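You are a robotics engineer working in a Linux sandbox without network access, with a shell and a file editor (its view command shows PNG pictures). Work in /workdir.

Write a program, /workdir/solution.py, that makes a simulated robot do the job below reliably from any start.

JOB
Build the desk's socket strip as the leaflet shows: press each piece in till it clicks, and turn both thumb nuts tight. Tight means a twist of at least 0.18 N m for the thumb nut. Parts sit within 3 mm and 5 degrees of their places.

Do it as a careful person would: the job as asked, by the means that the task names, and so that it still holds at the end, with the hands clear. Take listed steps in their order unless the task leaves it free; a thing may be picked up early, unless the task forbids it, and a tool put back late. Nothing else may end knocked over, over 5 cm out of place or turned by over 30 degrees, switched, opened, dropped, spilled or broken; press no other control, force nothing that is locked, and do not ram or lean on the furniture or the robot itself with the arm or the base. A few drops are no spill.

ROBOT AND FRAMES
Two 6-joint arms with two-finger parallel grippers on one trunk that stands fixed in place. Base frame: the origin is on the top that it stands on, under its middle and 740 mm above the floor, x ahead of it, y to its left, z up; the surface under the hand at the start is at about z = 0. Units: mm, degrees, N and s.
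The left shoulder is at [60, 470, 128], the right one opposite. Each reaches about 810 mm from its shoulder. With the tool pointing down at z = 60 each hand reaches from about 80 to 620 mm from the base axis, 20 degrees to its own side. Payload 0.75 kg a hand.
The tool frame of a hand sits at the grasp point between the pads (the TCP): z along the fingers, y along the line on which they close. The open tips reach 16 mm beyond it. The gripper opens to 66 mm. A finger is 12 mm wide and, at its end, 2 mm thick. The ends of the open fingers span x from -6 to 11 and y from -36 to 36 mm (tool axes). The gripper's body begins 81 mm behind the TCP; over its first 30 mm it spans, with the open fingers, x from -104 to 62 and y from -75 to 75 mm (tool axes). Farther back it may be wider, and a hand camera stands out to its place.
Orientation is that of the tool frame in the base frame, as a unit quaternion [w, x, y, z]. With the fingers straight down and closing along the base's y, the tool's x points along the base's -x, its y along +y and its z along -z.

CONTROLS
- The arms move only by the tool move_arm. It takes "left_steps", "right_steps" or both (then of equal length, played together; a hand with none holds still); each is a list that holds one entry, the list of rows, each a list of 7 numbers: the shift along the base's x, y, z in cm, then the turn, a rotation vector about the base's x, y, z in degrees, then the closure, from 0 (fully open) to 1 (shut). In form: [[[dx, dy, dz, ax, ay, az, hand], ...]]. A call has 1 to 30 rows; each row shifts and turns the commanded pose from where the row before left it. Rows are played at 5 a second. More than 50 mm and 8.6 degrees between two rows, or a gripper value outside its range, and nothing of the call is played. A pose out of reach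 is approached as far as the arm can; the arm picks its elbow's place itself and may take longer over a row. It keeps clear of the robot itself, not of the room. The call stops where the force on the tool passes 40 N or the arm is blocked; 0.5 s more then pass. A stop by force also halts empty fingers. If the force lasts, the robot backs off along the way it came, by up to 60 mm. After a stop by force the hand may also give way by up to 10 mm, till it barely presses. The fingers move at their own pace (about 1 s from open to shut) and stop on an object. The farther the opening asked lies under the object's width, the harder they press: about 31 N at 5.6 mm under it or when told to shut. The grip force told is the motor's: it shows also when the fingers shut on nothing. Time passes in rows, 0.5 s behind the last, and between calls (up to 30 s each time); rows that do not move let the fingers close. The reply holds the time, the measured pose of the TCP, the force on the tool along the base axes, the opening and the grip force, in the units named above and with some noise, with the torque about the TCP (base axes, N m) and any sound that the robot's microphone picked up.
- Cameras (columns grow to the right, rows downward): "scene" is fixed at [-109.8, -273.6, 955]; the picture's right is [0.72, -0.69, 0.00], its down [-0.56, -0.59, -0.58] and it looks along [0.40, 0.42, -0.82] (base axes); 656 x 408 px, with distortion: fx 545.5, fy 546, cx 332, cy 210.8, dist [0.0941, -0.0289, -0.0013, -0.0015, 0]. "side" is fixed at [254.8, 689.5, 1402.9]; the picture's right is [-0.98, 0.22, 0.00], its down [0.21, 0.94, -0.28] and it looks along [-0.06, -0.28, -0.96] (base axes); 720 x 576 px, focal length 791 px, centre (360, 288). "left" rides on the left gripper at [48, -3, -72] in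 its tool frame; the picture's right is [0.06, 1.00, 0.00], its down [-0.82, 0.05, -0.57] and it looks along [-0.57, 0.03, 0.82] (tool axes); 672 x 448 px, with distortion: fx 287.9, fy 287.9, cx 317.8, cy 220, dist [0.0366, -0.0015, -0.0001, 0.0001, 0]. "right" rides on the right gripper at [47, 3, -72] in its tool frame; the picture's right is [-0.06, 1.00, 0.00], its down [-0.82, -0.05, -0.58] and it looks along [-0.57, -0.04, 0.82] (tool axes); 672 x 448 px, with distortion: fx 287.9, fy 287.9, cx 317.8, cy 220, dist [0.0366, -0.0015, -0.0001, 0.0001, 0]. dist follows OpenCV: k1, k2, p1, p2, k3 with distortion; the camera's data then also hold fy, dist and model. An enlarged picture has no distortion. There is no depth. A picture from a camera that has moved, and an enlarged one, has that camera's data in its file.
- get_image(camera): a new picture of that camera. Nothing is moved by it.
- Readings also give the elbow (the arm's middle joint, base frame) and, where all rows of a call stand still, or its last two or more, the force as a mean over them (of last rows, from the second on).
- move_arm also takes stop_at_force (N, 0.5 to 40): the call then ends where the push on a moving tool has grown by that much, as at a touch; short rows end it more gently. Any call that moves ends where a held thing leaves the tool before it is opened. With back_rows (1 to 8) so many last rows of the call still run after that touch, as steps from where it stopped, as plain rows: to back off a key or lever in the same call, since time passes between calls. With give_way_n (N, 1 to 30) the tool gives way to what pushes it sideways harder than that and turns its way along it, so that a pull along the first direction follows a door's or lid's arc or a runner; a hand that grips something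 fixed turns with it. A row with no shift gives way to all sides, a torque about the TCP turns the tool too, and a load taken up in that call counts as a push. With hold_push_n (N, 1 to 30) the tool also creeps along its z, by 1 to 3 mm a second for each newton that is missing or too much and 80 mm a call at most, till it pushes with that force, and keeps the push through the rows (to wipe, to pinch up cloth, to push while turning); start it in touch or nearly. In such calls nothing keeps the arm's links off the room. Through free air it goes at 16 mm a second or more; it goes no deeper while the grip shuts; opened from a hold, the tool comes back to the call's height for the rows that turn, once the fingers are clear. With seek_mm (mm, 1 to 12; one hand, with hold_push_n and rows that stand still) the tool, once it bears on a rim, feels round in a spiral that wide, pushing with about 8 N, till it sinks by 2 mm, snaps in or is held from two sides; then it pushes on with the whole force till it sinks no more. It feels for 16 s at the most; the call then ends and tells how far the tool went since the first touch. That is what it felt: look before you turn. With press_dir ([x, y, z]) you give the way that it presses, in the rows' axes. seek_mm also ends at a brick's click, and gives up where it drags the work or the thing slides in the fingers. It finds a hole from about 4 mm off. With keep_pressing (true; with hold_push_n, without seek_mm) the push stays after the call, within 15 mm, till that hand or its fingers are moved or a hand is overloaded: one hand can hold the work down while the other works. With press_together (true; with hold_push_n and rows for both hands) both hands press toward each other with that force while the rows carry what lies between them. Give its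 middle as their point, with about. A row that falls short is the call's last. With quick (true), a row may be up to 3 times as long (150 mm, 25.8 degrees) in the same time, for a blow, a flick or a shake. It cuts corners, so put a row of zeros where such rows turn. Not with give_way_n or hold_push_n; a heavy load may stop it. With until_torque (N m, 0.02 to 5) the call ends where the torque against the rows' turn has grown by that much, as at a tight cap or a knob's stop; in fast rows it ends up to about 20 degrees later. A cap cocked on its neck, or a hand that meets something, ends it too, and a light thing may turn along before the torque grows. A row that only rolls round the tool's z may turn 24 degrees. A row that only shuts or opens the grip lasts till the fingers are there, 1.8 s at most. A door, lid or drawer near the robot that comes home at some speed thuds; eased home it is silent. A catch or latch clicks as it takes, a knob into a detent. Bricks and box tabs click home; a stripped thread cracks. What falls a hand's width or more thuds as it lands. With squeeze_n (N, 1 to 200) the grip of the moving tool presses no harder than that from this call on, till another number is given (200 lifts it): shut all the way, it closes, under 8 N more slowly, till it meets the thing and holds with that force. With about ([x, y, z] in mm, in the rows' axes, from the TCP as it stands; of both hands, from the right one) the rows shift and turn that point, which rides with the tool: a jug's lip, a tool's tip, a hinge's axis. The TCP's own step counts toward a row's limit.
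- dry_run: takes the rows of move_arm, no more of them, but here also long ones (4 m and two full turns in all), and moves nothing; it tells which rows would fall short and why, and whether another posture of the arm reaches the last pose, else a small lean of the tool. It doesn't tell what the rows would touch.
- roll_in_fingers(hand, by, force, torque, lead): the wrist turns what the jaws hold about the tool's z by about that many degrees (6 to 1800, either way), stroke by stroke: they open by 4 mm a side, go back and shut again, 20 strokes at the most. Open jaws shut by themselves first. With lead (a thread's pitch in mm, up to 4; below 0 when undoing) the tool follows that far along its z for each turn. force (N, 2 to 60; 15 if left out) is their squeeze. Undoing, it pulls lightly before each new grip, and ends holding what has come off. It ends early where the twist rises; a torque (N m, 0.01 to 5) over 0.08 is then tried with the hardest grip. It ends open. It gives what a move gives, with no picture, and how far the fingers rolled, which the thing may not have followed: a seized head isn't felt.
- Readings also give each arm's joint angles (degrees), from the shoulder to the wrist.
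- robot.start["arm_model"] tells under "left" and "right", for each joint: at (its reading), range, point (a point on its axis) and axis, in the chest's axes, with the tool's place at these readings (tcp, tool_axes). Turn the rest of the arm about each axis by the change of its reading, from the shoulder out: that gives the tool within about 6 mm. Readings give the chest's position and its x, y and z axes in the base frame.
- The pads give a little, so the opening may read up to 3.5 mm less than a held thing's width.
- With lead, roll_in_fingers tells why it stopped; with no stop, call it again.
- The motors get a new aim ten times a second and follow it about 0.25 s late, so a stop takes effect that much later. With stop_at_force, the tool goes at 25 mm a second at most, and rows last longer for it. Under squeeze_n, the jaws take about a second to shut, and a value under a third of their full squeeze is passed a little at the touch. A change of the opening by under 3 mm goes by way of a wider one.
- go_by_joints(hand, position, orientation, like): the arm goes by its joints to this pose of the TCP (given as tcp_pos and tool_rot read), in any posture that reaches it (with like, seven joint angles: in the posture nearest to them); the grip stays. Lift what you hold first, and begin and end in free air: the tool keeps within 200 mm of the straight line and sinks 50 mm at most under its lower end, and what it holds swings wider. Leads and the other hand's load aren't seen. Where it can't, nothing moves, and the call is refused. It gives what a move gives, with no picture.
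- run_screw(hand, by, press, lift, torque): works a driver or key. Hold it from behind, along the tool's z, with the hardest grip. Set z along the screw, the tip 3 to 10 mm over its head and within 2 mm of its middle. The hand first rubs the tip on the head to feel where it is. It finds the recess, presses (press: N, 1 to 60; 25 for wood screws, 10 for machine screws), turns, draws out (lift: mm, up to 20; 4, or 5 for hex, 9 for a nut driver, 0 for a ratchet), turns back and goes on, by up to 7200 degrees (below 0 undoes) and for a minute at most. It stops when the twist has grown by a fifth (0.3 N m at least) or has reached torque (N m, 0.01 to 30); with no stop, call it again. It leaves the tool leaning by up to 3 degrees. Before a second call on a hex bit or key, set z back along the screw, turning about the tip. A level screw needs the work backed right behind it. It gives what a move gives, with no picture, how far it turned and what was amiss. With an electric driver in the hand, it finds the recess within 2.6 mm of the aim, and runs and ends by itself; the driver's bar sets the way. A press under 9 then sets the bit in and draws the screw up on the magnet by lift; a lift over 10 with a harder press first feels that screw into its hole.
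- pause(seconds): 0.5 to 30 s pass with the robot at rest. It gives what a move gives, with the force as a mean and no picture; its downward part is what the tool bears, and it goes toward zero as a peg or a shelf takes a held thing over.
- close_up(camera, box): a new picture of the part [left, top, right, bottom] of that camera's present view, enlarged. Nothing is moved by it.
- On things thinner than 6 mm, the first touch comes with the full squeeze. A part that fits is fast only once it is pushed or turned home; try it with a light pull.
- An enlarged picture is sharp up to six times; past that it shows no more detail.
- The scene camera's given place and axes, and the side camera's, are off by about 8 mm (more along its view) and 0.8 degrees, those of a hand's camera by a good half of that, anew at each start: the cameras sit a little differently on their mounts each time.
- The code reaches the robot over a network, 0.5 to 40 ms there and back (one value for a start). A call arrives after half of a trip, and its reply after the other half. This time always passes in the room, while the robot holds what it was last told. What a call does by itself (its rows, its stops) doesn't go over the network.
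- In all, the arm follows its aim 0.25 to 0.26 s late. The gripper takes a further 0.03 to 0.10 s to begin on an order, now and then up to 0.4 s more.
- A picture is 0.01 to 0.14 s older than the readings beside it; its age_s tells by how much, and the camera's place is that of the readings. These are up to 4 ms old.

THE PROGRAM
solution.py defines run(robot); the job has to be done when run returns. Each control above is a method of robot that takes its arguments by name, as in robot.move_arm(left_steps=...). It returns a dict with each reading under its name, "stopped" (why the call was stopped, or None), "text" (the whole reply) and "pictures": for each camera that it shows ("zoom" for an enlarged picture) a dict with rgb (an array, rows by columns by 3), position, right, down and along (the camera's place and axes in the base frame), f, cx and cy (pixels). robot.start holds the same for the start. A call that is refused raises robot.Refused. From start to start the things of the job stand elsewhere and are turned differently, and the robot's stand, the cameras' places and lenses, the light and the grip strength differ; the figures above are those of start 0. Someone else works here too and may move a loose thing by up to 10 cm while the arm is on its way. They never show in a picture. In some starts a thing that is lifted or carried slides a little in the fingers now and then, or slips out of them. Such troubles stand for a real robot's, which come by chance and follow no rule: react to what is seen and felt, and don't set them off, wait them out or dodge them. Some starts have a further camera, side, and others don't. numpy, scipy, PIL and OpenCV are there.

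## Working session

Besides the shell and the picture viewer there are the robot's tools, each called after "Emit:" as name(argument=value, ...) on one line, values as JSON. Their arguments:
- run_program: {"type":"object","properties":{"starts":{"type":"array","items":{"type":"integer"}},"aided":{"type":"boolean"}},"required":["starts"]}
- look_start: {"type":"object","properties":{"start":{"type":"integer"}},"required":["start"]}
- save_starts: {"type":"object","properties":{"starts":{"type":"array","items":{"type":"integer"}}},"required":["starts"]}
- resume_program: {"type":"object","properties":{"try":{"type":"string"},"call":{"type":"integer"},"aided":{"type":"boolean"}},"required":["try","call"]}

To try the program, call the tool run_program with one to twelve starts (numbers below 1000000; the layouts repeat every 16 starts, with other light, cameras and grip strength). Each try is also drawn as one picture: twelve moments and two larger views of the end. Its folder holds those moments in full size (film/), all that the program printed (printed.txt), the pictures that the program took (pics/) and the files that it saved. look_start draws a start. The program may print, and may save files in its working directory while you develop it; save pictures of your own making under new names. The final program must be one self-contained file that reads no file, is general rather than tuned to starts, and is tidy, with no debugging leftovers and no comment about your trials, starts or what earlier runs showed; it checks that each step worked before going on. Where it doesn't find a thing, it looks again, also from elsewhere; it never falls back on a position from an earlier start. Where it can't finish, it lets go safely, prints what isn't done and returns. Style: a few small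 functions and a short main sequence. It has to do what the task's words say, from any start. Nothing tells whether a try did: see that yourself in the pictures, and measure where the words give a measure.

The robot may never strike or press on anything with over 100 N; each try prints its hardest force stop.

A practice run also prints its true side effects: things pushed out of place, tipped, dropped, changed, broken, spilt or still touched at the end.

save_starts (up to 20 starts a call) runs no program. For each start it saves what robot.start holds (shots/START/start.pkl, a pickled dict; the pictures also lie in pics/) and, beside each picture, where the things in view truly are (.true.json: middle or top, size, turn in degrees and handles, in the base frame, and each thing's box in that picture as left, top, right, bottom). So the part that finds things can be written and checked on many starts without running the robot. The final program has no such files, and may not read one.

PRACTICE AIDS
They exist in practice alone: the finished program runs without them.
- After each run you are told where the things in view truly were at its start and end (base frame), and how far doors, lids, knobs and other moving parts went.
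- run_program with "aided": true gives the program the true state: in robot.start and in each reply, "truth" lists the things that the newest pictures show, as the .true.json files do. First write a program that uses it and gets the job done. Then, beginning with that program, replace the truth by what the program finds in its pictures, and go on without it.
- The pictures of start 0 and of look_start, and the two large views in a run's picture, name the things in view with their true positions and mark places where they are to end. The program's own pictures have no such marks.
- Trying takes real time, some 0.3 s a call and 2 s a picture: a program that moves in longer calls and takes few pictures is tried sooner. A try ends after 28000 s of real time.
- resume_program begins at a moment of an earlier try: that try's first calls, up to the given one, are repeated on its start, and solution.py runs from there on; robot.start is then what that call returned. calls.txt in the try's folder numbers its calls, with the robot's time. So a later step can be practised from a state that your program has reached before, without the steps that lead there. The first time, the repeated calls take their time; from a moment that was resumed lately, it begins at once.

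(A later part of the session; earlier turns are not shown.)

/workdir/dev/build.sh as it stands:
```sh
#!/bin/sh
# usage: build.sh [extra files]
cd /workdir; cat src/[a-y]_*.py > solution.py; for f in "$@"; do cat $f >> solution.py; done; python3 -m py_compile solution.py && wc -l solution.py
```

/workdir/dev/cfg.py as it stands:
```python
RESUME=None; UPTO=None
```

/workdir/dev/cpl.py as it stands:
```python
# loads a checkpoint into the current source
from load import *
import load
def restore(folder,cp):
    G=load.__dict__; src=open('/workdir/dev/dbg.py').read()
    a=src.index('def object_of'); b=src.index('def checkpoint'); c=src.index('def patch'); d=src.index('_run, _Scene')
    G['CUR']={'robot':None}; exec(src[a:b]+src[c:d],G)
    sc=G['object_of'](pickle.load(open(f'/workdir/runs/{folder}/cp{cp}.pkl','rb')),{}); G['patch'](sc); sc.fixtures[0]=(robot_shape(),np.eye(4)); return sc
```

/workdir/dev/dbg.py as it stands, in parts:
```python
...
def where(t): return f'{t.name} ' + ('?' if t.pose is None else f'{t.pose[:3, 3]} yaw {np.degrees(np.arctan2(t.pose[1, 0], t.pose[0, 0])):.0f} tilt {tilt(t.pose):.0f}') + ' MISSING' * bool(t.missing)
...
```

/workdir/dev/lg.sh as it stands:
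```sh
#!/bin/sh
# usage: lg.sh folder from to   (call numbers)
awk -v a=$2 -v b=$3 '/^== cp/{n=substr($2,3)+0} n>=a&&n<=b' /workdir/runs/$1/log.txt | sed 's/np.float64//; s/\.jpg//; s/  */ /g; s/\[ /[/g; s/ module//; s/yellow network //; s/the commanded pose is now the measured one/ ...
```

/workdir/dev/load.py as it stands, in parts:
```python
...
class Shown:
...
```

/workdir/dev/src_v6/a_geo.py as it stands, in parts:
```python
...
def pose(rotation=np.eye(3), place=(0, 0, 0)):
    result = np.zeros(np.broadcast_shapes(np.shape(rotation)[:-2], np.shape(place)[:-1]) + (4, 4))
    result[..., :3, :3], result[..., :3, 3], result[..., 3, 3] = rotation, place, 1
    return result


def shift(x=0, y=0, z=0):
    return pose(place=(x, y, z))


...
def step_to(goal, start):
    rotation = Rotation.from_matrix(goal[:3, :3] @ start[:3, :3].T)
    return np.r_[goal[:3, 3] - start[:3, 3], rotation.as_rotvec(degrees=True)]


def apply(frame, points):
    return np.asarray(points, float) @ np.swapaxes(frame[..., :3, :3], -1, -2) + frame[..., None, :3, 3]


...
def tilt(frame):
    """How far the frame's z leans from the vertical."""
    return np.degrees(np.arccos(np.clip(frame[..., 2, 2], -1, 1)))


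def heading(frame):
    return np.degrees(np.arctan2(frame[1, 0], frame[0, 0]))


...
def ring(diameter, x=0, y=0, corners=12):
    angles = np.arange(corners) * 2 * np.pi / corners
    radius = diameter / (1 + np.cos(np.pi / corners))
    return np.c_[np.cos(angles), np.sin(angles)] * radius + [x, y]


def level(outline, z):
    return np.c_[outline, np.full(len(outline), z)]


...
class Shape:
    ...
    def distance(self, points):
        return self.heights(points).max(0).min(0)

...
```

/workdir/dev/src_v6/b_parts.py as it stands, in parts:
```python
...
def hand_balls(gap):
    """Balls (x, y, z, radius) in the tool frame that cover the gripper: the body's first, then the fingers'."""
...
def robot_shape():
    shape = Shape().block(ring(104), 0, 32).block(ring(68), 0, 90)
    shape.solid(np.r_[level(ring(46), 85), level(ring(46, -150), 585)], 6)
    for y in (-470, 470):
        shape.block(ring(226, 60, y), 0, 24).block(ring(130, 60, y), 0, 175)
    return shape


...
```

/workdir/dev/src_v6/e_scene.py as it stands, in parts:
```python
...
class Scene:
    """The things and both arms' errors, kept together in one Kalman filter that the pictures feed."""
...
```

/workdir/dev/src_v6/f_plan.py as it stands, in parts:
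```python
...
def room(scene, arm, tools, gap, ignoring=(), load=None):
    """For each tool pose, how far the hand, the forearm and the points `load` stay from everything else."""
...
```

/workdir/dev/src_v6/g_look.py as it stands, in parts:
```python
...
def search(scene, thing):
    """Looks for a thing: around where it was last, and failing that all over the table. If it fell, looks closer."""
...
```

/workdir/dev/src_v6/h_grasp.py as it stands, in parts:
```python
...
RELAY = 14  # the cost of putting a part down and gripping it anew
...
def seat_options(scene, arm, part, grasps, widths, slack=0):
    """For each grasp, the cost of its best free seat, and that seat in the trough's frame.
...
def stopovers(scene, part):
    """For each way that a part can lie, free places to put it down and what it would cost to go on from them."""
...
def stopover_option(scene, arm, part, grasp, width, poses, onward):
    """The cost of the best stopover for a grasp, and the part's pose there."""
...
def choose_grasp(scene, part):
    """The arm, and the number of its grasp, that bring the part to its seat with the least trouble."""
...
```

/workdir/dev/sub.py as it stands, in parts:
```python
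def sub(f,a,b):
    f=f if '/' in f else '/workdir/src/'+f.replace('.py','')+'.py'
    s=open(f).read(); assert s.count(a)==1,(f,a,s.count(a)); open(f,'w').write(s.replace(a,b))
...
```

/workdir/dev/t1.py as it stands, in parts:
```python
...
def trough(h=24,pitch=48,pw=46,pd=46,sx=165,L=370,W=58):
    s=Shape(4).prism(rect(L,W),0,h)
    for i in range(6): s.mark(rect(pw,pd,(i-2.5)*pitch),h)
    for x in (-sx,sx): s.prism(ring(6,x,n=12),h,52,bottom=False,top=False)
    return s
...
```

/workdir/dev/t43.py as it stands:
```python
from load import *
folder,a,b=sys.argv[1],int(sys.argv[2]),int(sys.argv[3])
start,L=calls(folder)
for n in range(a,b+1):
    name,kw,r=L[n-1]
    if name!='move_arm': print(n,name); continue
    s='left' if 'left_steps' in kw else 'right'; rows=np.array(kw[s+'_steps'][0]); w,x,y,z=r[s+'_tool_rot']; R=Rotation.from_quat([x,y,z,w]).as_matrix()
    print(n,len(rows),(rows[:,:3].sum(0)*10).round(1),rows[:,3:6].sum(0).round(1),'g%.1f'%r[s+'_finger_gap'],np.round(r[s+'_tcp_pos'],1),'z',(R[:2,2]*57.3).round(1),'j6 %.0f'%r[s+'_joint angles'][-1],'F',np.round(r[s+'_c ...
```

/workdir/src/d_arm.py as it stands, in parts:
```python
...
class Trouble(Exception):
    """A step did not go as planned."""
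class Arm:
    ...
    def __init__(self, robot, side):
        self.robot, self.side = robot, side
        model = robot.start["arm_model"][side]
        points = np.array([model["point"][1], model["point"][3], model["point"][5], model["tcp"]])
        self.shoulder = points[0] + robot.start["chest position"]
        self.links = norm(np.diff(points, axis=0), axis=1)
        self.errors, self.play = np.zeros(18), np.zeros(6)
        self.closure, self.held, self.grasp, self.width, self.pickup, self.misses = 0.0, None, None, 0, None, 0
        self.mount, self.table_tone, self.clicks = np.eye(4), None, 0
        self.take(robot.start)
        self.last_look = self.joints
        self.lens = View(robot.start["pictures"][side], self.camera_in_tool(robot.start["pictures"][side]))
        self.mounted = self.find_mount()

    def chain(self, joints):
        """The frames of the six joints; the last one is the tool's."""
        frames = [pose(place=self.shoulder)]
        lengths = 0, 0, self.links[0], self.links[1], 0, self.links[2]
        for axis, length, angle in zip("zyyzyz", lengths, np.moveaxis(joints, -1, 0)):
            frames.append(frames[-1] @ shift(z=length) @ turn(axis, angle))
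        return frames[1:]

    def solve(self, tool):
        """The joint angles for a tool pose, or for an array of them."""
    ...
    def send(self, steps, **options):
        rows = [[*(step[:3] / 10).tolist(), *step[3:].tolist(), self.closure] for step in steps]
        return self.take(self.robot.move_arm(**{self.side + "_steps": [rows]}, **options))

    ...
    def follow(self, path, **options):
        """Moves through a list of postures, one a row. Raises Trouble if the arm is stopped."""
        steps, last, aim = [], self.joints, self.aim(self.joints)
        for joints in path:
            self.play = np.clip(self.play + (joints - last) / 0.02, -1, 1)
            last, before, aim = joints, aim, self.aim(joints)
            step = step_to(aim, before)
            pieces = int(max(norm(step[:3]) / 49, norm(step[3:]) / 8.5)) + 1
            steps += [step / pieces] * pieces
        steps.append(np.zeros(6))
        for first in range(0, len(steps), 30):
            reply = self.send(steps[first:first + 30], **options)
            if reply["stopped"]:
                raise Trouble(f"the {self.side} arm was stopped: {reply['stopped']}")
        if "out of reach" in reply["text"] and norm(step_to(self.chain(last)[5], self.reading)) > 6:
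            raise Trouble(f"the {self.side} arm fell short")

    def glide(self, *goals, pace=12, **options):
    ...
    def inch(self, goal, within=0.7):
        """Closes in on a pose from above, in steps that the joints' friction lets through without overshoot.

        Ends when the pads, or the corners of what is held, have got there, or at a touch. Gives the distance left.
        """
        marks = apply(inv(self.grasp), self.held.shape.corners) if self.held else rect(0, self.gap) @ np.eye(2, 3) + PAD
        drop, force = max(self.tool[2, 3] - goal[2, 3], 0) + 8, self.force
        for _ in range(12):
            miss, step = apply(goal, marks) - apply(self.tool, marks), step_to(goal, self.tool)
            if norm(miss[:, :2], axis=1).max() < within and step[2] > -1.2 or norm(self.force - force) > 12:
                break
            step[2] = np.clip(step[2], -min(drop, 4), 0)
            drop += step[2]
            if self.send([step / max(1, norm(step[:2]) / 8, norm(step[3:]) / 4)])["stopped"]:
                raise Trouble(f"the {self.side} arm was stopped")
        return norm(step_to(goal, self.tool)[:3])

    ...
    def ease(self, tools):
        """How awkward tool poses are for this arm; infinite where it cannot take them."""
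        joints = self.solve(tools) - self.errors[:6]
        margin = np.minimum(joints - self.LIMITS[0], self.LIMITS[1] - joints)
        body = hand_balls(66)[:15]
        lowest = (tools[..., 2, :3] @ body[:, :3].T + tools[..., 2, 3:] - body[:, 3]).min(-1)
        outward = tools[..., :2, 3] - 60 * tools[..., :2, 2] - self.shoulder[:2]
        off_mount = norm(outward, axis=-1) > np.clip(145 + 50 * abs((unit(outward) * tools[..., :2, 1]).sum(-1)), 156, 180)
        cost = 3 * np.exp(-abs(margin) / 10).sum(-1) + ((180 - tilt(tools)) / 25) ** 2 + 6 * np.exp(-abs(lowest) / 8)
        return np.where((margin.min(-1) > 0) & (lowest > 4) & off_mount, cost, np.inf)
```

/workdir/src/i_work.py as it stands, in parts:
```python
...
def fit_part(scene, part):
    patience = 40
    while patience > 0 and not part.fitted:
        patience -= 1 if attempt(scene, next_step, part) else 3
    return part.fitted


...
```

Emit:
run_program(starts=[0], aided=true)

```text
start 0: the program ran to its end; ended at 61 s after 256 calls; force stops 0; side effects: none; picture: runs/037_start0/film.png
truly, at the start (base frame, mm): socket trough middle [287.0, 245.0, 26.0], turned -91.0 degrees; face frame middle [378.0, 228.0, 8.0], turned -92.0 degrees; black switch module middle [179.0, 573.0, 19.0], turned 138.0 degrees; grey fuse module middle [408.0, 482.0, 17.0], turned -84.0 degrees; white socket module middle [498.0, 579.0, 17.0], turned -47.0 degrees; red socket module middle [230.0, 498.0, 17.0], turned 77.0 degrees; green charging module middle [61.0, 325.0, 17.0], turned -61.0 degrees; blue network module middle [343.0, 587.0, 17.0], turned -17.0 degrees; thumb nut middle [533.0, -42.0, 8.0], turned -21.0 degrees; yellow network insert middle [200.0, 18.0, 15.0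], turned -21.0 degrees; thumb nut middle [448.0, 22.0, 8.0], turned -4.0 degrees; yellow network insert middle [221.0, 88.0, 15.0], turned -22.0 degrees; white charger middle [440.0, -150.0, 12.0], turned 120.0 degrees; black charger middle [250.0, -134.0, 12.0], turned -126.0 degrees; orange fuse carrier middle [383.0, 13.0, 15.0], turned 100.0 degrees; red spray head middle [251.0, -240.0, 37.0], turned -90.0 degrees
truly, at the end (base frame, mm): socket trough middle [287.0, 245.0, 26.0], turned -91.0 degrees; face frame middle [378.0, 228.0, 8.0], turned -92.0 degrees; black switch module middle [179.0, 573.0, 19.0], turned 138.0 degrees; grey fuse module middle [408.0, 482.0, 17.0], turned -84.0 degrees; white socket module middle [498.0, 579.0, 17.0], turned -47.0 degrees; red socket module middle [230.0, 498.0, 17.0], turned 77.0 degrees; green charging module middle [61.0, 325.0, 17.0], turned -61.0 degrees; blue network module middle [343.0, 587.0, 17.0], turned -17.0 degrees; thumb nut middle [533.0, -42.0, 8.0], turned -21.0 degrees; yellow network insert middle [200.0, 18.0, 15.0], turned -21.0 degrees; thumb nut middle [448.0, 22.0, 8.0], turned -4.0 degrees; yellow network insert middle [221.0, 88.0, 15.0], turned -22.0 degrees; white charger middle [440.0, -150.0, 12.0], turned 120.0 degrees; black charger middle [250.0, -134.0, 12.0], turned -126.0 degrees; orange fuse carrier middle [383.0, 13.0, 15.0], turned 100.0 degrees; red label bottle middle [330.0, -328.0, 67.0], turned -90.0 degrees
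```

```bash
cd /workdir; dev/build.sh >/dev/null; cd dev; cat > t69.py <<'E'
from cpl import *
import re,collections
out=pickle.load(open('../runs/037_start0/probe.pkl','rb'))
rb=Shown(); rb.start=pickle.load(open('/workdir/shots/0/start.pkl','rb')); sc=Scene(rb); sc.unknown=[]
R=robot_shape(); rows=[]; why=collections.Counter()
def parts(arm,tool):
    fr=arm.chain(arm.solve(tool)); balls=hand_balls(40)
    el,wr=fr[2][:3,3],fr[4][:3,3]
    fore=wr+np.linspace(0,1,11)[:,None]*(el-wr)
    d=R.distance(apply(tool,balls[:,:3]))-balls[:,3]; f=R.distance(fore)-32
    return int(d.min()),int(d.argmin()),int(f.min()),int(f.argmin()),int(room(sc,arm,tool[None],40)[0])
for side,goal,t in out:
    arm=sc.arms[side=='right']
    m=re.search(r'\(row (\d+): ([^;]*); short by ([\d.]+)',t)
    why[m[2] if m else None]+=1
    if m and int(m[1])>1:
        tool=shift(-5*(int(m[1])-1)+float(m[3]))@goal
        rows.append((parts(arm,tool),side[0],m[2][-12:],tool[:3,3].round(),arm.solve(tool).round()))
    elif m: print('row1',m[2],m[3],parts(arm,goal),arm.solve(goal).round())
print(why)
for r in sorted(rows,key=lambda r:-r[0][4]): print(*r)
E
python3 t69.py | cut -c1-150 | head -90
```

```text
Counter({None: 212, "the arm would meet the robot's body": 28})
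(9, 6, 5, 3, 8) r robot's body [156.  55.  56.] [ 94.  61.  43. -41.  91. -48.]
(8, 0, 44, 0, 8) l robot's body [125.  80.  44.] [-88.  60.  52.  16. 117. -47.]
(34, 9, 4, 3, 5) r robot's body [146.  78.  97.] [ 95.  58.  41. -43.  89.  39.]
(6, 11, 5, 2, 5) r robot's body [129. -28.  88.] [ 95.  58.  47. -34. 113.  56.]
(29, 9, 4, 2, 4) r robot's body [158. 140.  91.] [ 95.  58.  47. -54.  66.  89.]
(23, 0, 5, 3, 4) r robot's body [162.  76.  72.] [ 94.  64.  35. -45.  93. 115.]
(1, 19, 57, 0, 1) l robot's body [127.   8.  38.] [-90.  30.  96.  34.  38. -61.]
(-1, 14, 38, 0, -1) r robot's body [142. -40.  45.] [ 98.  32. 101. -62.  54.  47.]
(-4, 17, 43, 0, -4) l robot's body [125.  22.  58.] [-99.  29. 102.  63.  48.  65.]
(-6, 6, 19, 0, -6) r robot's body [137. -60.  49.] [ 92.  41.  77. -27.  82.  43.]
(-8, 14, 67, 2, -8) r robot's body [176.   4.  35.] [ 86.  52.  59. -25.  83. -82.]
(-8, 13, 82, 0, -8) l robot's body [132.  38.  60.] [-86.  34.  81.  12.  68.  68.]
(-8, 13, 62, 0, -8) l robot's body [166.  12.  86.] [-90.  28.  92.  43.  50.  43.]
(-8, 14, 52, 2, -8) l robot's body [133. -77.  47.] [-89.  54.  50.  19.  74. 131.]
(-8, 13, 43, 0, -8) l robot's body [189. -52.  60.] [-89.  43.  74.  45.  56.  77.]
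(-9, 14, 45, 0, -9) l robot's body [154. -75. 101.] [-90.  36.  79.  44.  43.  95.]
(-10, 13, 83, 0, -10) r robot's body [125. -31.  70.] [ 86.  29.  86. -13.  59. -81.]
(-10, 14, 62, 0, -10) r robot's body [136. -55.  91.] [ 88.  39.  70. -19.  89. -60.]
(-10, 14, 76, 0, -10) l robot's body [123.  -4.  96.] [-87.  34.  74.  13.  66. 100.]
(-11, 14, 46, 0, -11) r robot's body [156. -76.  89.] [ 96.  26.  98. -49.  66. -16.]
(-11, 9, -13, 1, -11) l robot's body [147.  26.  90.] [ -97.   48.   65.   44.   96. -114.]
(-11, 0, -5, 0, -11) l robot's body [135.  76.  49.] [-94.  49.  71.  32.  97. -43.]
(-12, 13, 47, 0, -12) r robot's body [151. -54.  61.] [ 89.  37.  79. -26.  76. -83.]
(-12, 9, -10, 0, -12) l robot's body [130. -16.  39.] [ -96.   40.   83.   46.   56. -141.]
(-13, 14, 18, 0, -13) r robot's body [140. -45.  66.] [ 93.  37.  80. -33.  76. -26.]
(-15, 13, 53, 2, -15) r robot's body [146. -86.  72.] [  87.   54.   58.  -22.  114. -106.]
(-18, 9, -16, 0, -18) l robot's body [156.  30.  77.] [-96.  44.  74.  46.  85. -29.]
(-19, 9, -17, 0, -19) r robot's body [126. -32.  67.] [ 98.  38.  82. -42.  74. 166.]
```

```bash
cd /workdir; cat src/a_geo.py | sed -n 1,171p; cat dev/sub.py
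```

```text
"""Builds the desk's socket strip with two arms and their hand cameras.

Lengths are in mm and angles in degrees. A pose is a 4x4 matrix; a step between two poses is
six numbers, a shift and a rotation vector, both along the axes that the poses are given in.
"""
from functools import lru_cache

import cv2
import numpy as np
from numpy.linalg import inv, norm
from scipy.spatial import ConvexHull
from scipy.spatial.transform import Rotation

UP = np.array([0.0, 0.0, 1.0])


# ---------------------------------------------------------------- geometry

def pose(rotation=np.eye(3), place=(0, 0, 0)):
    result = np.zeros(np.broadcast_shapes(np.shape(rotation)[:-2], np.shape(place)[:-1]) + (4, 4))
    result[..., :3, :3], result[..., :3, 3], result[..., 3, 3] = rotation, place, 1
    return result


def shift(x=0, y=0, z=0):
    return pose(place=(x, y, z))


def turn(axis, angle):
    """The rotation about "x", "y" or "z"; an array of angles gives an array of poses."""
    i, j = {"x": (1, 2), "y": (2, 0), "z": (0, 1)}[axis]
    result = np.zeros(np.shape(angle) + (4, 4)) + np.eye(4)
    result[..., i, i] = result[..., j, j] = np.cos(np.radians(angle))
    result[..., j, i] = np.sin(np.radians(angle))
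    result[..., i, j] = -result[..., j, i]
    return result


def nudge(start, step):
    rotation = cv2.Rodrigues(np.radians(np.array(step[3:], float)))[0]
    return pose(rotation @ start[:3, :3], start[:3, 3] + step[:3])


def step_to(goal, start):
    rotation = Rotation.from_matrix(goal[:3, :3] @ start[:3, :3].T)
    return np.r_[goal[:3, 3] - start[:3, 3], rotation.as_rotvec(degrees=True)]


def apply(frame, points):
    return np.asarray(points, float) @ np.swapaxes(frame[..., :3, :3], -1, -2) + frame[..., None, :3, 3]


def unit(vector):
    return vector / (norm(vector, axis=-1, keepdims=True) + 1e-12)


def tilt(frame):
    """How far the frame's z leans from the vertical."""
    return np.degrees(np.arccos(np.clip(frame[..., 2, 2], -1, 1)))


def heading(frame):
    return np.degrees(np.arctan2(frame[1, 0], frame[0, 0]))


def spread(*deviations):
    return np.diag(np.square(deviations, dtype=float))


def rect(length, width, x=0, y=0):
    return np.array([[-1, -1], [1, -1], [1, 1], [-1, 1]]) * [length / 2, width / 2] + [x, y]


def ring(diameter, x=0, y=0, corners=12):
    angles = np.arange(corners) * 2 * np.pi / corners
    radius = diameter / (1 + np.cos(np.pi / corners))
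    return np.c_[np.cos(angles), np.sin(angles)] * radius + [x, y]


def level(outline, z):
    return np.c_[outline, np.full(len(outline), z)]


def between(start, end, spacing):
    count = max(1, round(norm(np.subtract(end, start)) / spacing))
    return start + np.outer((np.arange(count) + 0.5) / count, np.subtract(end, start))


class Shape:
    """Convex solids, with sample points on their edges and their coloured skin.

    A row of `edges` is a point, the edge's direction, the normals of the faces that meet there,
    and a radius: a rounded edge (radius over 0) shows only where it is part of the outline.
    """

    def __init__(self, spacing=3.0, repeats=0):
        self.spacing, self.repeats = spacing, repeats  # a pattern may repeat along x
        self.pieces, self.planes = [], np.zeros((0, 6, 4))
        self.edges, self.skin = np.zeros((0, 13)), np.zeros((0, 4))

    def line(self, start, end, faces=(UP, UP), radius=0):
        points = between(start, end, self.spacing)
        rest = np.r_[unit(np.subtract(end, start)), faces[0], faces[1], radius]
        self.edges = np.r_[self.edges, np.c_[points, np.tile(rest, (len(points), 1))]]
        return self

    def mark(self, outline, z, facing=UP):
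        corners = level(outline, z)
        for start, end in zip(corners, np.roll(corners, -1, 0)):
            self.line(start, end, (facing, facing))
        return self

    def solid(self, corners, margin=0):
        planes = np.unique(ConvexHull(corners).equations.round(4), axis=0) - [0, 0, 0, margin]
        return self._join(planes[None], [corners])

    def block(self, outline, low, high, margin=0):
        return self.solid(np.r_[level(outline, low), level(outline, high)], margin)

    def paint(self, points, colour):
        self.skin = np.r_[self.skin, np.c_[points, np.full(len(points), list(COLOURS).index(colour))]]
        return self

    def rim(self, outline, low, high, colour=None, radius=0):
        """The edges and side skin of a prism, grown by `radius` all round."""
        lows, highs = level(outline, low), level(outline, high)
        normals = unit(np.cross(np.roll(lows, -1, 0) - lows, UP))
        for i, normal in enumerate(normals):
            j = (i + 1) % len(outline)
            self.line(highs[i], highs[j], (normal, UP), radius).line(lows[i], lows[j], (normal, -UP), radius)
            self.line(lows[j], highs[j], (normal, normals[j]), radius or 0.01 * (len(outline) > 4))
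            for point in between(lows[i], lows[j], 3 * self.spacing) if colour else ():
                self.paint(between(point, point + UP * (high - low), 3 * self.spacing) + normal * radius, colour)
        return self

    def prism(self, outline, low, high, colour=None, radius=0):
        self.block(outline, low, high, 0.7 * radius).rim(outline, low, high, colour, radius)
        for share in (0.45, 0.8) if colour else ():
            inner = outline.mean(0) + share * (outline - outline.mean(0))
            for start, end in zip(inner, np.roll(inner, -1, 0)):
                points = between(start, end, 3 * self.spacing)
                self.paint(np.r_[level(points, high + radius), level(points, low - radius)], colour)
        return self

    def add(self, other, at=np.eye(4)):
        directions = (other.edges[:, 3:12].reshape(-1, 3) @ at[:3, :3].T).reshape(-1, 9)
        self.edges = np.r_[self.edges, np.c_[apply(at, other.edges[:, :3]), directions, other.edges[:, 12]]]
        self.skin = np.r_[self.skin, np.c_[apply(at, other.skin[:, :3]), other.skin[:, 3]]]
        return self._join(other.planes @ inv(at), [apply(at, piece) for piece in other.pieces])

    def _join(self, planes, pieces):
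        faces = max(planes.shape[1], self.planes.shape[1])
        padded = [np.pad(p, ((0, 0), (0, faces - p.shape[1]), (0, 0)), "edge") for p in (self.planes, planes)]
        self.planes, self.pieces = np.concatenate(padded), self.pieces + pieces
        self.corners = np.concatenate(self.pieces)
        self.radius = norm(self.corners, axis=1).max()
        return self

    def heights(self, points):
        """How far the points lie outside each face, as an array of faces by solids by points."""
        planes = np.swapaxes(self.planes, 0, 1).astype(np.float32)
        return planes[..., :3] @ points.astype(np.float32).T + planes[..., 3:]

    def distance(self, points):
        return self.heights(points).max(0).min(0)

    def hides(self, points, eye):
        near, far = self.heights(points) + 0.2, self.heights(eye[None]) + 0.2
        crossing = near / np.where(near == far, 1e-6, near - far)
        enter, leave = np.where(near > far, crossing, 0).max(0), np.where(near > far, 1, crossing).min(0)
        return (np.maximum(enter, 0) < np.minimum(leave, 1)).any(0)
def sub(f,a,b):
    f=f if '/' in f else '/workdir/src/'+f.replace('.py','')+'.py'
    s=open(f).read(); assert s.count(a)==1,(f,a,s.count(a)); open(f,'w').write(s.replace(a,b))
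def swap(f,name,new):
    import re
    f='/workdir/src/'+f.replace('.py','')+'.py'; s=open(f).read(); m=re.search(r'^( *)def '+name+r'\(.*?(?=^(?:\1def |\1@|def |class |# ---|[A-Z@])|\Z)',s,re.S|re.M); assert m,name
    tail=m[0][len(m[0].rstrip('\n')):]; open(f,'w').write(s[:m.start()]+(new.strip('\n')+tail if new else '')+s[m.end():])
```

```bash
cd /workdir/dev; cp -r ../src src_v7; python3 - <<'E'
from sub import *
sub('b_parts','level(ring(46, -150), 585)], 6)','level(ring(46, -150), 585)], 26)')
sub('d_arm','''        self.mount, self.table_tone, self.clicks = np.eye(4), None, 0
''','''        self.mount, self.table_tone, self.clicks = np.eye(4), None, 0
        self.dead_ends = np.zeros((0, 6))  # postures from which the robot would not go on
''')
sub('d_arm','''        if "out of reach" in reply["text"] and norm(step_to(self.chain(last)[5], self.reading)) > 6:
            raise Trouble(f"the {self.side} arm fell short")
''','''        self.check_reach(reply["text"], step_to(self.chain(last)[5], self.reading))

    def check_reach(self, told, miss):
        if "out of reach" in told and norm(miss) > 6:
            self.dead_ends = np.r_[self.dead_ends, [self.joints]]
            raise Trouble(f"the {self.side} arm fell short")
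''')
sub('d_arm','''        drop, force = max(self.tool[2, 3] - goal[2, 3], 0) + 8, self.force
''','''        drop, force, told = max(self.tool[2, 3] - goal[2, 3], 0) + 8, self.force, ""
''')
sub('d_arm','''            if self.send([step / max(1, norm(step[:2]) / 8, norm(step[3:]) / 4)])["stopped"]:
                raise Trouble(f"the {self.side} arm was stopped")
''','''            reply = self.send([step / max(1, norm(step[:2]) / 8, norm(step[3:]) / 4)])
            told += reply["text"]
            if reply["stopped"]:
                raise Trouble(f"the {self.side} arm was stopped: {reply['stopped']}")
        self.check_reach(told, step_to(goal, self.tool))
''')
sub('d_arm','''        return np.where((margin.min(-1) > 0)''','''        cost += 30 * (norm(joints[..., None, :] - self.dead_ends, axis=-1) < 15).any(-1)
        return np.where((margin.min(-1) > 0)''')
sub('i_work','patience = 40','patience = 60')
E
grep -n "def patch" -A14 dbg.py; cat > t70.py <<'E'
from cpl import *
def plan(sc,p):
    o=p.name+':'
    for k in range(5):
        try: arm,i=choose_grasp(sc,p)
        except Trouble: o+='STUCK'; break
        sc.active=arm; g=p.grasps[i]; o+=f' {arm.side[0].upper()}{180-tilt(p.pose@g):.0f}'
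        (c,),(seat,)=seat_options(sc,arm,p,g[None],p.widths[i:i+1],slack=3)
        if c>RELAY+8:
            c2,at=stopover_option(sc,arm,p,g,p.widths[i],*stopovers(sc,p))
            if c2<c: p.pose=at; o+=f'>{180-tilt(at@g):.0f}({at[0,3]:.0f},{at[1,3]:.0f},{tilt(at):.0f},h{heading(at):.0f})c{c2:.0f}'; continue
        o+=f'>{180-tilt(seat@g):.0f}c{c:.0f} room {room(sc,arm,(sc.trough.pose@seat@g)[None],43,[p])}'; break
    print(o)
if __name__=='__main__':
    for cp in sys.argv[2:]:
        sc=restore(sys.argv[1],int(cp)); plan(sc,[p for p in sc.parts if not p.fitted][0])
E
```

```text
93:def patch(scene):
94-    for t in scene.things: t.refuted = getattr(t, 'refuted', []); t.merit = 0; t.tumbled = getattr(t, 'tumbled', getattr(t, 'dropped', False))
95-    for old, new in zip(scene.parts, job_parts()):
96-        for k, v in new.__dict__.items():
97-            if k not in ('pose', 'missing', 'tumbled', 'lights', 'refuted', 'seat', 'seats', 'fitted', 'turned', 'merit') or not hasattr(old, k): setattr(old, k, v)
98-    scene.trough.shape = trough_shape(); scene.fixtures[0] = robot_shape(), np.eye(4)
99-    for p in scene.parts:
100-        if p.fitted: scene.trough.shape.add(p.shape, p.seat)
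101-    for arm in scene.arms:
102-        if CUR['robot']: arm.take({**CUR['robot'].start, 'heard': None})
103-        if not hasattr(arm, 'clicks'): arm.clicks = sum(p.clicks and p.fitted for p in scene.parts) * (arm is scene.active)
104-_run, _Scene = run, Scene
105-def run(robot):
106-    CUR['robot'] = robot = Recorder(robot)
107-    if RESUME:
```

```bash
cd /workdir/dev; python3 - <<'E'
from sub import *
sub('./dbg.py',"        if not hasattr(arm, 'clicks')","        arm.dead_ends = getattr(arm, 'dead_ends', np.zeros((0, 6)))\n        if not hasattr(arm, 'clicks')")
E
(time python3 t70.py 035_start93 799 851 1120) 2>&1 | tail -8 & 
python3 t17.py 13 12 9 | cut -c1-420; wait
```

```text
black charger: R10>10(360,8,90,h150)c33 L40>50c10 room [2.49]
black charger: R0>0(120,-202,90,h150)c34 L40>50c11 room [2.49]
black charger: R0>0(330,-24,90,h150)c33 L40>50c10 room [2.49]

real	0m7.353s
user	0m6.854s
sys	0m0.223s
13 13s blam:L0>0c3 grem:L10>10c4 whim:L0>0c2 redm:L0>0c2 grem:L0>0c2 blum:L0>0c2 facf:L0>0c2 thun:R0>0c2 thun:R0>0(120,-87,0)L0>0c5 yeli:L0>0c1 yeli:R20>20c3 orac:L0>0c2 whic:R10>10(390,-27,90)L40>50c8 blac:R0>0(330,-27,90)L40>50c10
12 18s blam:L0>0c3 grem:L0>0c3 whim:L0>0c2 redm:L10>10c3 grem:L0>0c2 blum:L0>0c2 facf:L0>0c2 thun:L0>0c2 thun:R0>0(180,-22,0)L0>0c4 yeli:R10>10(180,-22,0)L0>0c1 yeli:R0>0(180,-22,0)L0>0c2 orac:L0>0c2 whic:R30>30(180,38,90)L40>50c9 blac:R10>10(150,-112,90)L40>50c11
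9 15s blam:L0>0c2 grem:L0>0c2 whim:L0>0c2 redm:L20>20c4 grem:L0>0c2 blum:L10>10c3 facf:L0>0c2 thun:L0>0c2 thun:R10>10(150,-115,0)R0>0c2 yeli:R10>10c2 yeli:R20>20c3 orac:R0>0(180,5,0)L0>0c1 whic:R0>0(150,-115,90)L40>50c8 blac:R0>0(150,-115,90)R40>50c11
```

```bash
cd /workdir/dev; python3 t17.py 0 2 3 4 5 > /tmp/a.txt & python3 t17.py 6 7 8 10 11 > /tmp/b.txt; wait; cat /tmp/a.txt /tmp/b.txt | cut -c1-400; cat ../runs/035_start78/printed.txt; cat ../runs/035_start91/printed.txt; grep -n '!!' ../runs/035_start78/log.txt ../runs/035_start91/log.txt
```

```text
0 14s blam:L10>10c4 grem:L0>0c2 whim:L0>0c2 redm:L20>20c5 grem:L20>20c9 blum:L0>0c2 facf:L0>0c2 thun:R20>20(120,100,0)L0>0c2 thun:L10>10(120,160,0)L0>0c3 yeli:L0>0c1 yeli:L0>0c2 orac:L0>0c2 whic:R0>0(150,-50,90)L40>50c9 blac:L40>50c11
2 14s blam:L0>0c3 grem:L0>0c2 whim:L0>0c2 redm:L20>20c8 grem:L0>0c2 blum:L0>0c2 facf:L0>0c2 thun:L0>0c2 thun:R0>0(210,-81,0)L0>0c3 yeli:L0>0c1 yeli:L20>20(390,579,0)L0>0c1 orac:L0>0c2 whic:L0>0(390,579,90)L40>50c9 blac:R30>30(120,189,90)L40>50c11
3 11s blam:L0>0c3 grem:L20>20c9 whim:L10>10c4 redm:L0>0c2 grem:L10>10c4 blum:L0>0c2 facf:L0>0c2 thun:L0>0c2 thun:R0>0(120,87,0)L0>0c3 yeli:L0>0c1 yeli:R10>10c2 orac:L0>0c2 whic:R10>10(330,27,90)L40>50c8 blac:R0>0(120,-153,90)L40>50c12
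4 19s blam:L0>0c3 grem:L0>0c2 whim:L0>0c2 redm:L0>0c2 grem:L20>20(450,477,0)L0>0c2 blum:L0>0c2 facf:L0>0c2 thun:L0>0c2 thun:R0>0(120,87,0)L0>0c4 yeli:L0>0c1 yeli:L0>0c1 orac:R10>10(120,117,0)L0>0c2 whic:R10>10(180,-183,90)L40>50c9 blac:L10>10(330,477,90)L40>50c10
5 8s blam:L10>10c4 grem:L10>10c3 whim:L0>0c2 redm:L0>0c2 grem:L20>20c5 blum:L0>0c2 facf:L0>0c2 thun:R0>0c2 thun:R0>0(120,-88,0)L0>0c3 yeli:R20>20c4 yeli:R20>20c6 orac:L0>0c2 whic:L40>50c9 blac:R40>50c10
6 9s blam:L0>0c2 grem:L0>0c2 whim:L0>0c2 redm:L0>0c2 grem:L0>0c2 blum:L0>0c2 facf:L0>0c2 thun:R0>0c2 thun:R0>0(180,6,0)L0>0c3 yeli:R0>0c2 yeli:R0>0c2 orac:L20>20c3 whic:L10>10(150,126,90)L40>50c8 blac:L40>50c11
7 3s blam:L0>0c3 grem:L10>10c5 whim:L0>0c2 redm:L0>0c2 grem:L0>0c2 blum:L0>0c2 facf:L0>0c2 thun:L0>0c2 thun:L0>0c3 yeli:R20>20c5 yeli:L20>20c3 orac:L0>0c2 whic:L0>0(450,525,90)L40>50c9 blac:L40>50c11
8 9s blam:L0>0c2 grem:L10>10c4 whim:L20>20c4 redm:L10>10c4 grem:L0>0c2 blum:L0>0c3 facf:L0>0c2 thun:R0>0c2 thun:L0>0c3 yeli:L0>0c2 yeli:L10>10c2 orac:R0>0(180,-21,0)L0>0c1 whic:R0>0(150,-81,90)L40>50c9 blac:L40>50c10
10 28s blam:L0>0c2 grem:L0>0c2 whim:L0>0c2 redm:L0>0c2 grem:L0>0c2 blum:L20>20(270,246,0)L0>0c2 facf:L0>0c2 thun:R0>0c2 thun:R10>10(360,36,0)L0>0c3 yeli:R10>10(360,36,0)L0>0c1 yeli:R10>10(360,36,0)L0>0c2 orac:R10>10c2 whic:R20>20(360,36,90)L40>50c9 blac:R10>10(120,-114,90)L30>60c14
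11 1s blam:L0>0c3 grem:L0>0c2 whim:L0>0c2 redm:L20>20c10 grem:L0>0c2 blum:L0>0c2 facf:L0>0c2 thun:R0>0c3 thun:L0>0c3 yeli:R10>10c3 yeli:R10>10c3 orac:L20>20c3 whic:L30>60c13 blac:L30>60c14
Trouble: the fingers did not get down around the face frame.
Trouble: the black charger does not sit in the fingers as it should.
The socket strip is built.
Trouble: the fingers did not get down around the orange fuse carrier.
Trouble: the fingers did not get down around the orange fuse carrier.
Trouble: the left arm was stopped: stopped in row 12 (left hand): the held thing left the tool; the commanded pose is now the measured one.
Trouble: the left arm was stopped: stopped in row 14 (left hand): the held thing left the tool; the commanded pose is now the measured one.
The socket strip is built.
../runs/035_start78/log.txt:214:!! #320 Trouble('the fingers did not get down around the face frame')
../runs/035_start91/log.txt:503:!! #666 Trouble('the fingers did not get down around the orange fuse carrier')
../runs/035_start91/log.txt:510:!! #680 Trouble('the fingers did not get down around the orange fuse carrier')
../runs/035_start91/log.txt:574:!! #752 Trouble('the left arm was stopped: stopped in row 12 (left hand): the held thing left the tool; the commanded pose is now the measured one')
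../runs/035_start91/log.txt:595:!! #780 Trouble('the left arm was stopped: stopped in row 14 (left hand): the held thing left the tool; the commanded pose is now the measured one')
```

```bash
cd /workdir; dev/lg.sh 035_start91 640 682 170; dev/lg.sh 035_start78 300 322 170; cd dev; python3 t43.py 035_start91 657 667 | cut -c1-200;  python3 t43.py 035_start78 314 321 | cut -c1-200
```

```text
== cp645 cpu=32 insert
 push_home #645 t=982.2 insert [261.9 44.9 44. ] yaw 90 tilt 3
 f647_213 trough s0.81 c0.84 sh0.74 m14.1 [0. 0.2 0.7 0. 0. 0. ]
 #651 {'hold_push_n': 8} t: 990.6 | mean force: [-0.44, -2.26, 8.52] | finger_gap: 11.8 | heard: snap
 height_in_seat #653 t=994.6 insert [261.9 44.9 44. ] yaw 90 tilt 3
 f654_214 trough s0.83 c0.84 sh0.74 m14.9 [-0.1 -0.4 -0.1 -0. 0. 0. ]
 f654_215 insert s0.96 c0.75 sh0.73 m5.5 [-0.1 0.1 -0.4 -0.5 -0.1 -0.2]
 -> ('sits', 'insert', (-0.4), array([-0.1, -0.1, -0.4, 0.1, -0.5, -0.2]))
== cp654 cpu=33 orange fuse carrier
 fetch #654 t=994.6 orange fuse carrier [290. -121. 15.] yaw 7 tilt 0
 f657_216 orange fuse carrier s0.77 c1.00 sh1.00 m4.9 [0.1 0. 0.4 -0.5 -0.2 1.5]
 f659_217 orange fuse carrier s0.85 c1.00 sh1.00 m5.7 [-0.2 0.1 1.6 -0.1 0.2 1.9]
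!! #666 Trouble('the fingers did not get down around the orange fuse carrier')
 recover #666 t=1012.7 left
== cp668 cpu=33 orange fuse carrier
 fetch #668 t=1015.2 orange fuse carrier [289.7 -120.2 15. ] yaw 9 tilt 0
 f670_218 orange fuse carrier s0.72 c1.00 sh1.00 m4.2 [1. 0.6 -0.5 -0.5 -0.4 1.7]
 f670_219 block s0.77 c1.00 sh0.41 m4.1 [1.7 1.3 0.4 0.4 0. -0.5]
 f672_220 orange fuse carrier s0.79 c1.00 sh1.00 m5.1 [-0.1 0.1 1.2 -0.1 0.3 0. ]
!! #680 Trouble('the fingers did not get down around the orange fuse carrier')
 recover #680 t=1025.2 left
== cp682 cpu=33 orange fuse carrier
 fetch #682 t=1027.7 orange fuse carrier [289.6 -120.3 15. ] yaw 10 tilt 0
 f685_221 orange fuse carrier s0.85 c1.00 sh1.00 m4.3 [-0.7 0.5 1.2 0.2 0.7 0.7]
 f685_222 block s0.94 c0.90 sh0.51 m6.1 [0.2 -0.9 0.4 -0.3 -0.2 0.1]
 f687_223 orange fuse carrier s0.85 c1.00 sh1.00 m4.5 [-1. -0.3 0.1 0.1 0. 2.2]
 -> [('left', 'width', (16.0), 'gap', 14.7, 'lean', 19)]
== cp301 cpu=23 face frame
 f302_96 face frame s0.72 c0.74 sh0.37 m3.2 [0.4 1.4 1.8 1.2 2.7 0.4]
 f302_97 face frame s0.75 c0.96 sh0.37 m4.9 [0.7 8.2 -5.3 3.1 1.3 0.5]
 set_down #303 t=411.2 left
 f306_98 face frame s0.77 c0.95 sh0.37 m4.9 [0.9 1. -7.1 2.2 1.7 -0.2]
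 f306_99 face frame s0.69 c0.86 sh0.37 m3.9 [0.2 1.5 -17.7 6.8 0.4 -0.6]
 #309 {'hold_push_n': 2} t: 429.2 | mean force: [0.37, -0.5, 1.06] | finger_gap: 5.5
== cp312 cpu=24 face frame
 fetch #312 t=434.4 face frame [420. 301.5 8. ] yaw -90 tilt 0
 f315_100 face frame s0.98 c1.00 sh0.62 m11.2 [-1.1 6.1 -0.1 -0.1 0.1 0.1]
 f317_101 face frame s0.94 c1.00 sh0.62 m10.1 [-0.4 0.6 -0.9 -0.2 0. -0. ]
!! #320 Trouble('the fingers did not get down around the face frame')
 recover #320 t=446.7 left
657 close_up
658 5 [ -0.2  -0.1 -36.4] [-0.5 -0.7  0.9] g29.9 [ 291.1 -119.3   43.9] z [  3.7 -19.9] j6 -17 F [ 0 -2  1] T [ 0.09  0.06 -0.01] 
659 close_up
660 1 [ 2.9  1.2 -4. ] [0.1 0.5 1.4] g29.9 [ 290.5 -117.9   37.9] z [  3.5 -19.5] j6 -15 F [-3  5  0] T [-0.09  0.01 -0.02] 
661 1 [ 3.5 -0.2 -0.5] [-0.3 -0.1  0.2] g29.9 [ 292.7 -118.3   37.6] z [  3.8 -19.7] j6 -15 F [-1  0  2] T [ 0.07  0.05 -0.04] 
662 1 [ 1.3  0.2 -0.2] [-0.1  0.1  0. ] g29.9 [ 295.3 -117.4   37.5] z [  3.8 -19.8] j6 -16 F [0 1 1] T [0.09 0.01 0.02] 
663 1 [-1.4 -0.7 -0.1] [ 0.1  0.  -0.2] g29.9 [ 296.4 -117.6   37.5] z [  3.6 -20. ] j6 -16 F [0 2 0] T [ 0.   -0.02  0.01] 
664 1 [-2.4 -0.5 -0.1] [ 0.3 -0.2 -0.1] g29.9 [ 295.9 -117.1   35.7] z [  3.5 -19.3] j6 -16 F [-3  7 -1] T [-0.09 -0.01  0.02] 
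665 1 [-1.9 -1.   0. ] [-0.5 -0.3 -0.1] g29.9 [ 294.6 -117.4   30.7] z [  3.8 -19.5] j6 -16 F [ 2 -4  1] T [0.06 0.05 0.02] 
666 1 [-0.7 -0.7  0. ] [-0.2  0.1 -0.1] g29.9 [ 293.3 -118.1   30.4] z [  3.7 -19.5] j6 -16 F [ 0 -1  0] T [ 0.06 -0.02  0.03] 
667 2 [0. 0. 0.] [0. 0. 0.] g29.9 [ 293.1 -118.1   30.3] z [  3.7 -19.5] j6 -16 F [0 0 1] T [ 0.04 -0.03 -0.01] 
314 6 [ 1.4 -0.6 -0.1] [ 0.3 -0.7 -8.9] g65.5 [424.4 289.4  69.5] z [ 0.6 -3.3] j6 -68 F [-3  1  0] T [ 0.01  0.05 -0.03] 
315 close_up
316 5 [  0.2   8.6 -43. ] [-0.9 -1.   1.4] g66.0 [427.8 294.4  34.9] z [ 2.6 -4.5] j6 -69 F [ 1  0 12] T [ 0.14  0.42 -0.07] 
317 close_up
318 1 [-3.   2.5 -4. ] [ 0.4  0.8 -0.1] g65.4 [427.6 294.4  34.7] z [ 2.8 -4.6] j6 -69 F [ 0 -1 18] T [ 0.13  0.56 -0.05] 
319 1 [-2.8  2.6 -4. ] [ 0.6  0.9 -0.2] g65.0 [427.4 294.5  34.5] z [ 2.6 -4.6] j6 -69 F [ 3 -4 17] T [0.07 0.51 0.02] 
320 1 [-2.5  2.4 -4. ] [ 0.6  0.7 -0.2] g64.4 [427.5 294.5  34.2] z [ 2.7 -4.6] j6 -69 F [ 4 -8 23] T [0.   0.65 0.15] 
321 2 [0. 0. 0.] [0. 0. 0.] g64.4 [427.3 294.5  34.2] z [ 2.5 -4.6] j6 -69 F [ 4 -7 23] T [0.   0.62 0.15] 
```

```bash
cd /workdir; dev/build.sh dev/dbg.py dev/cfg.py; df -h /workdir | tail -1
```

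```text
1852 solution.py
/dev/vda        252G   12G   70G  15% /
```

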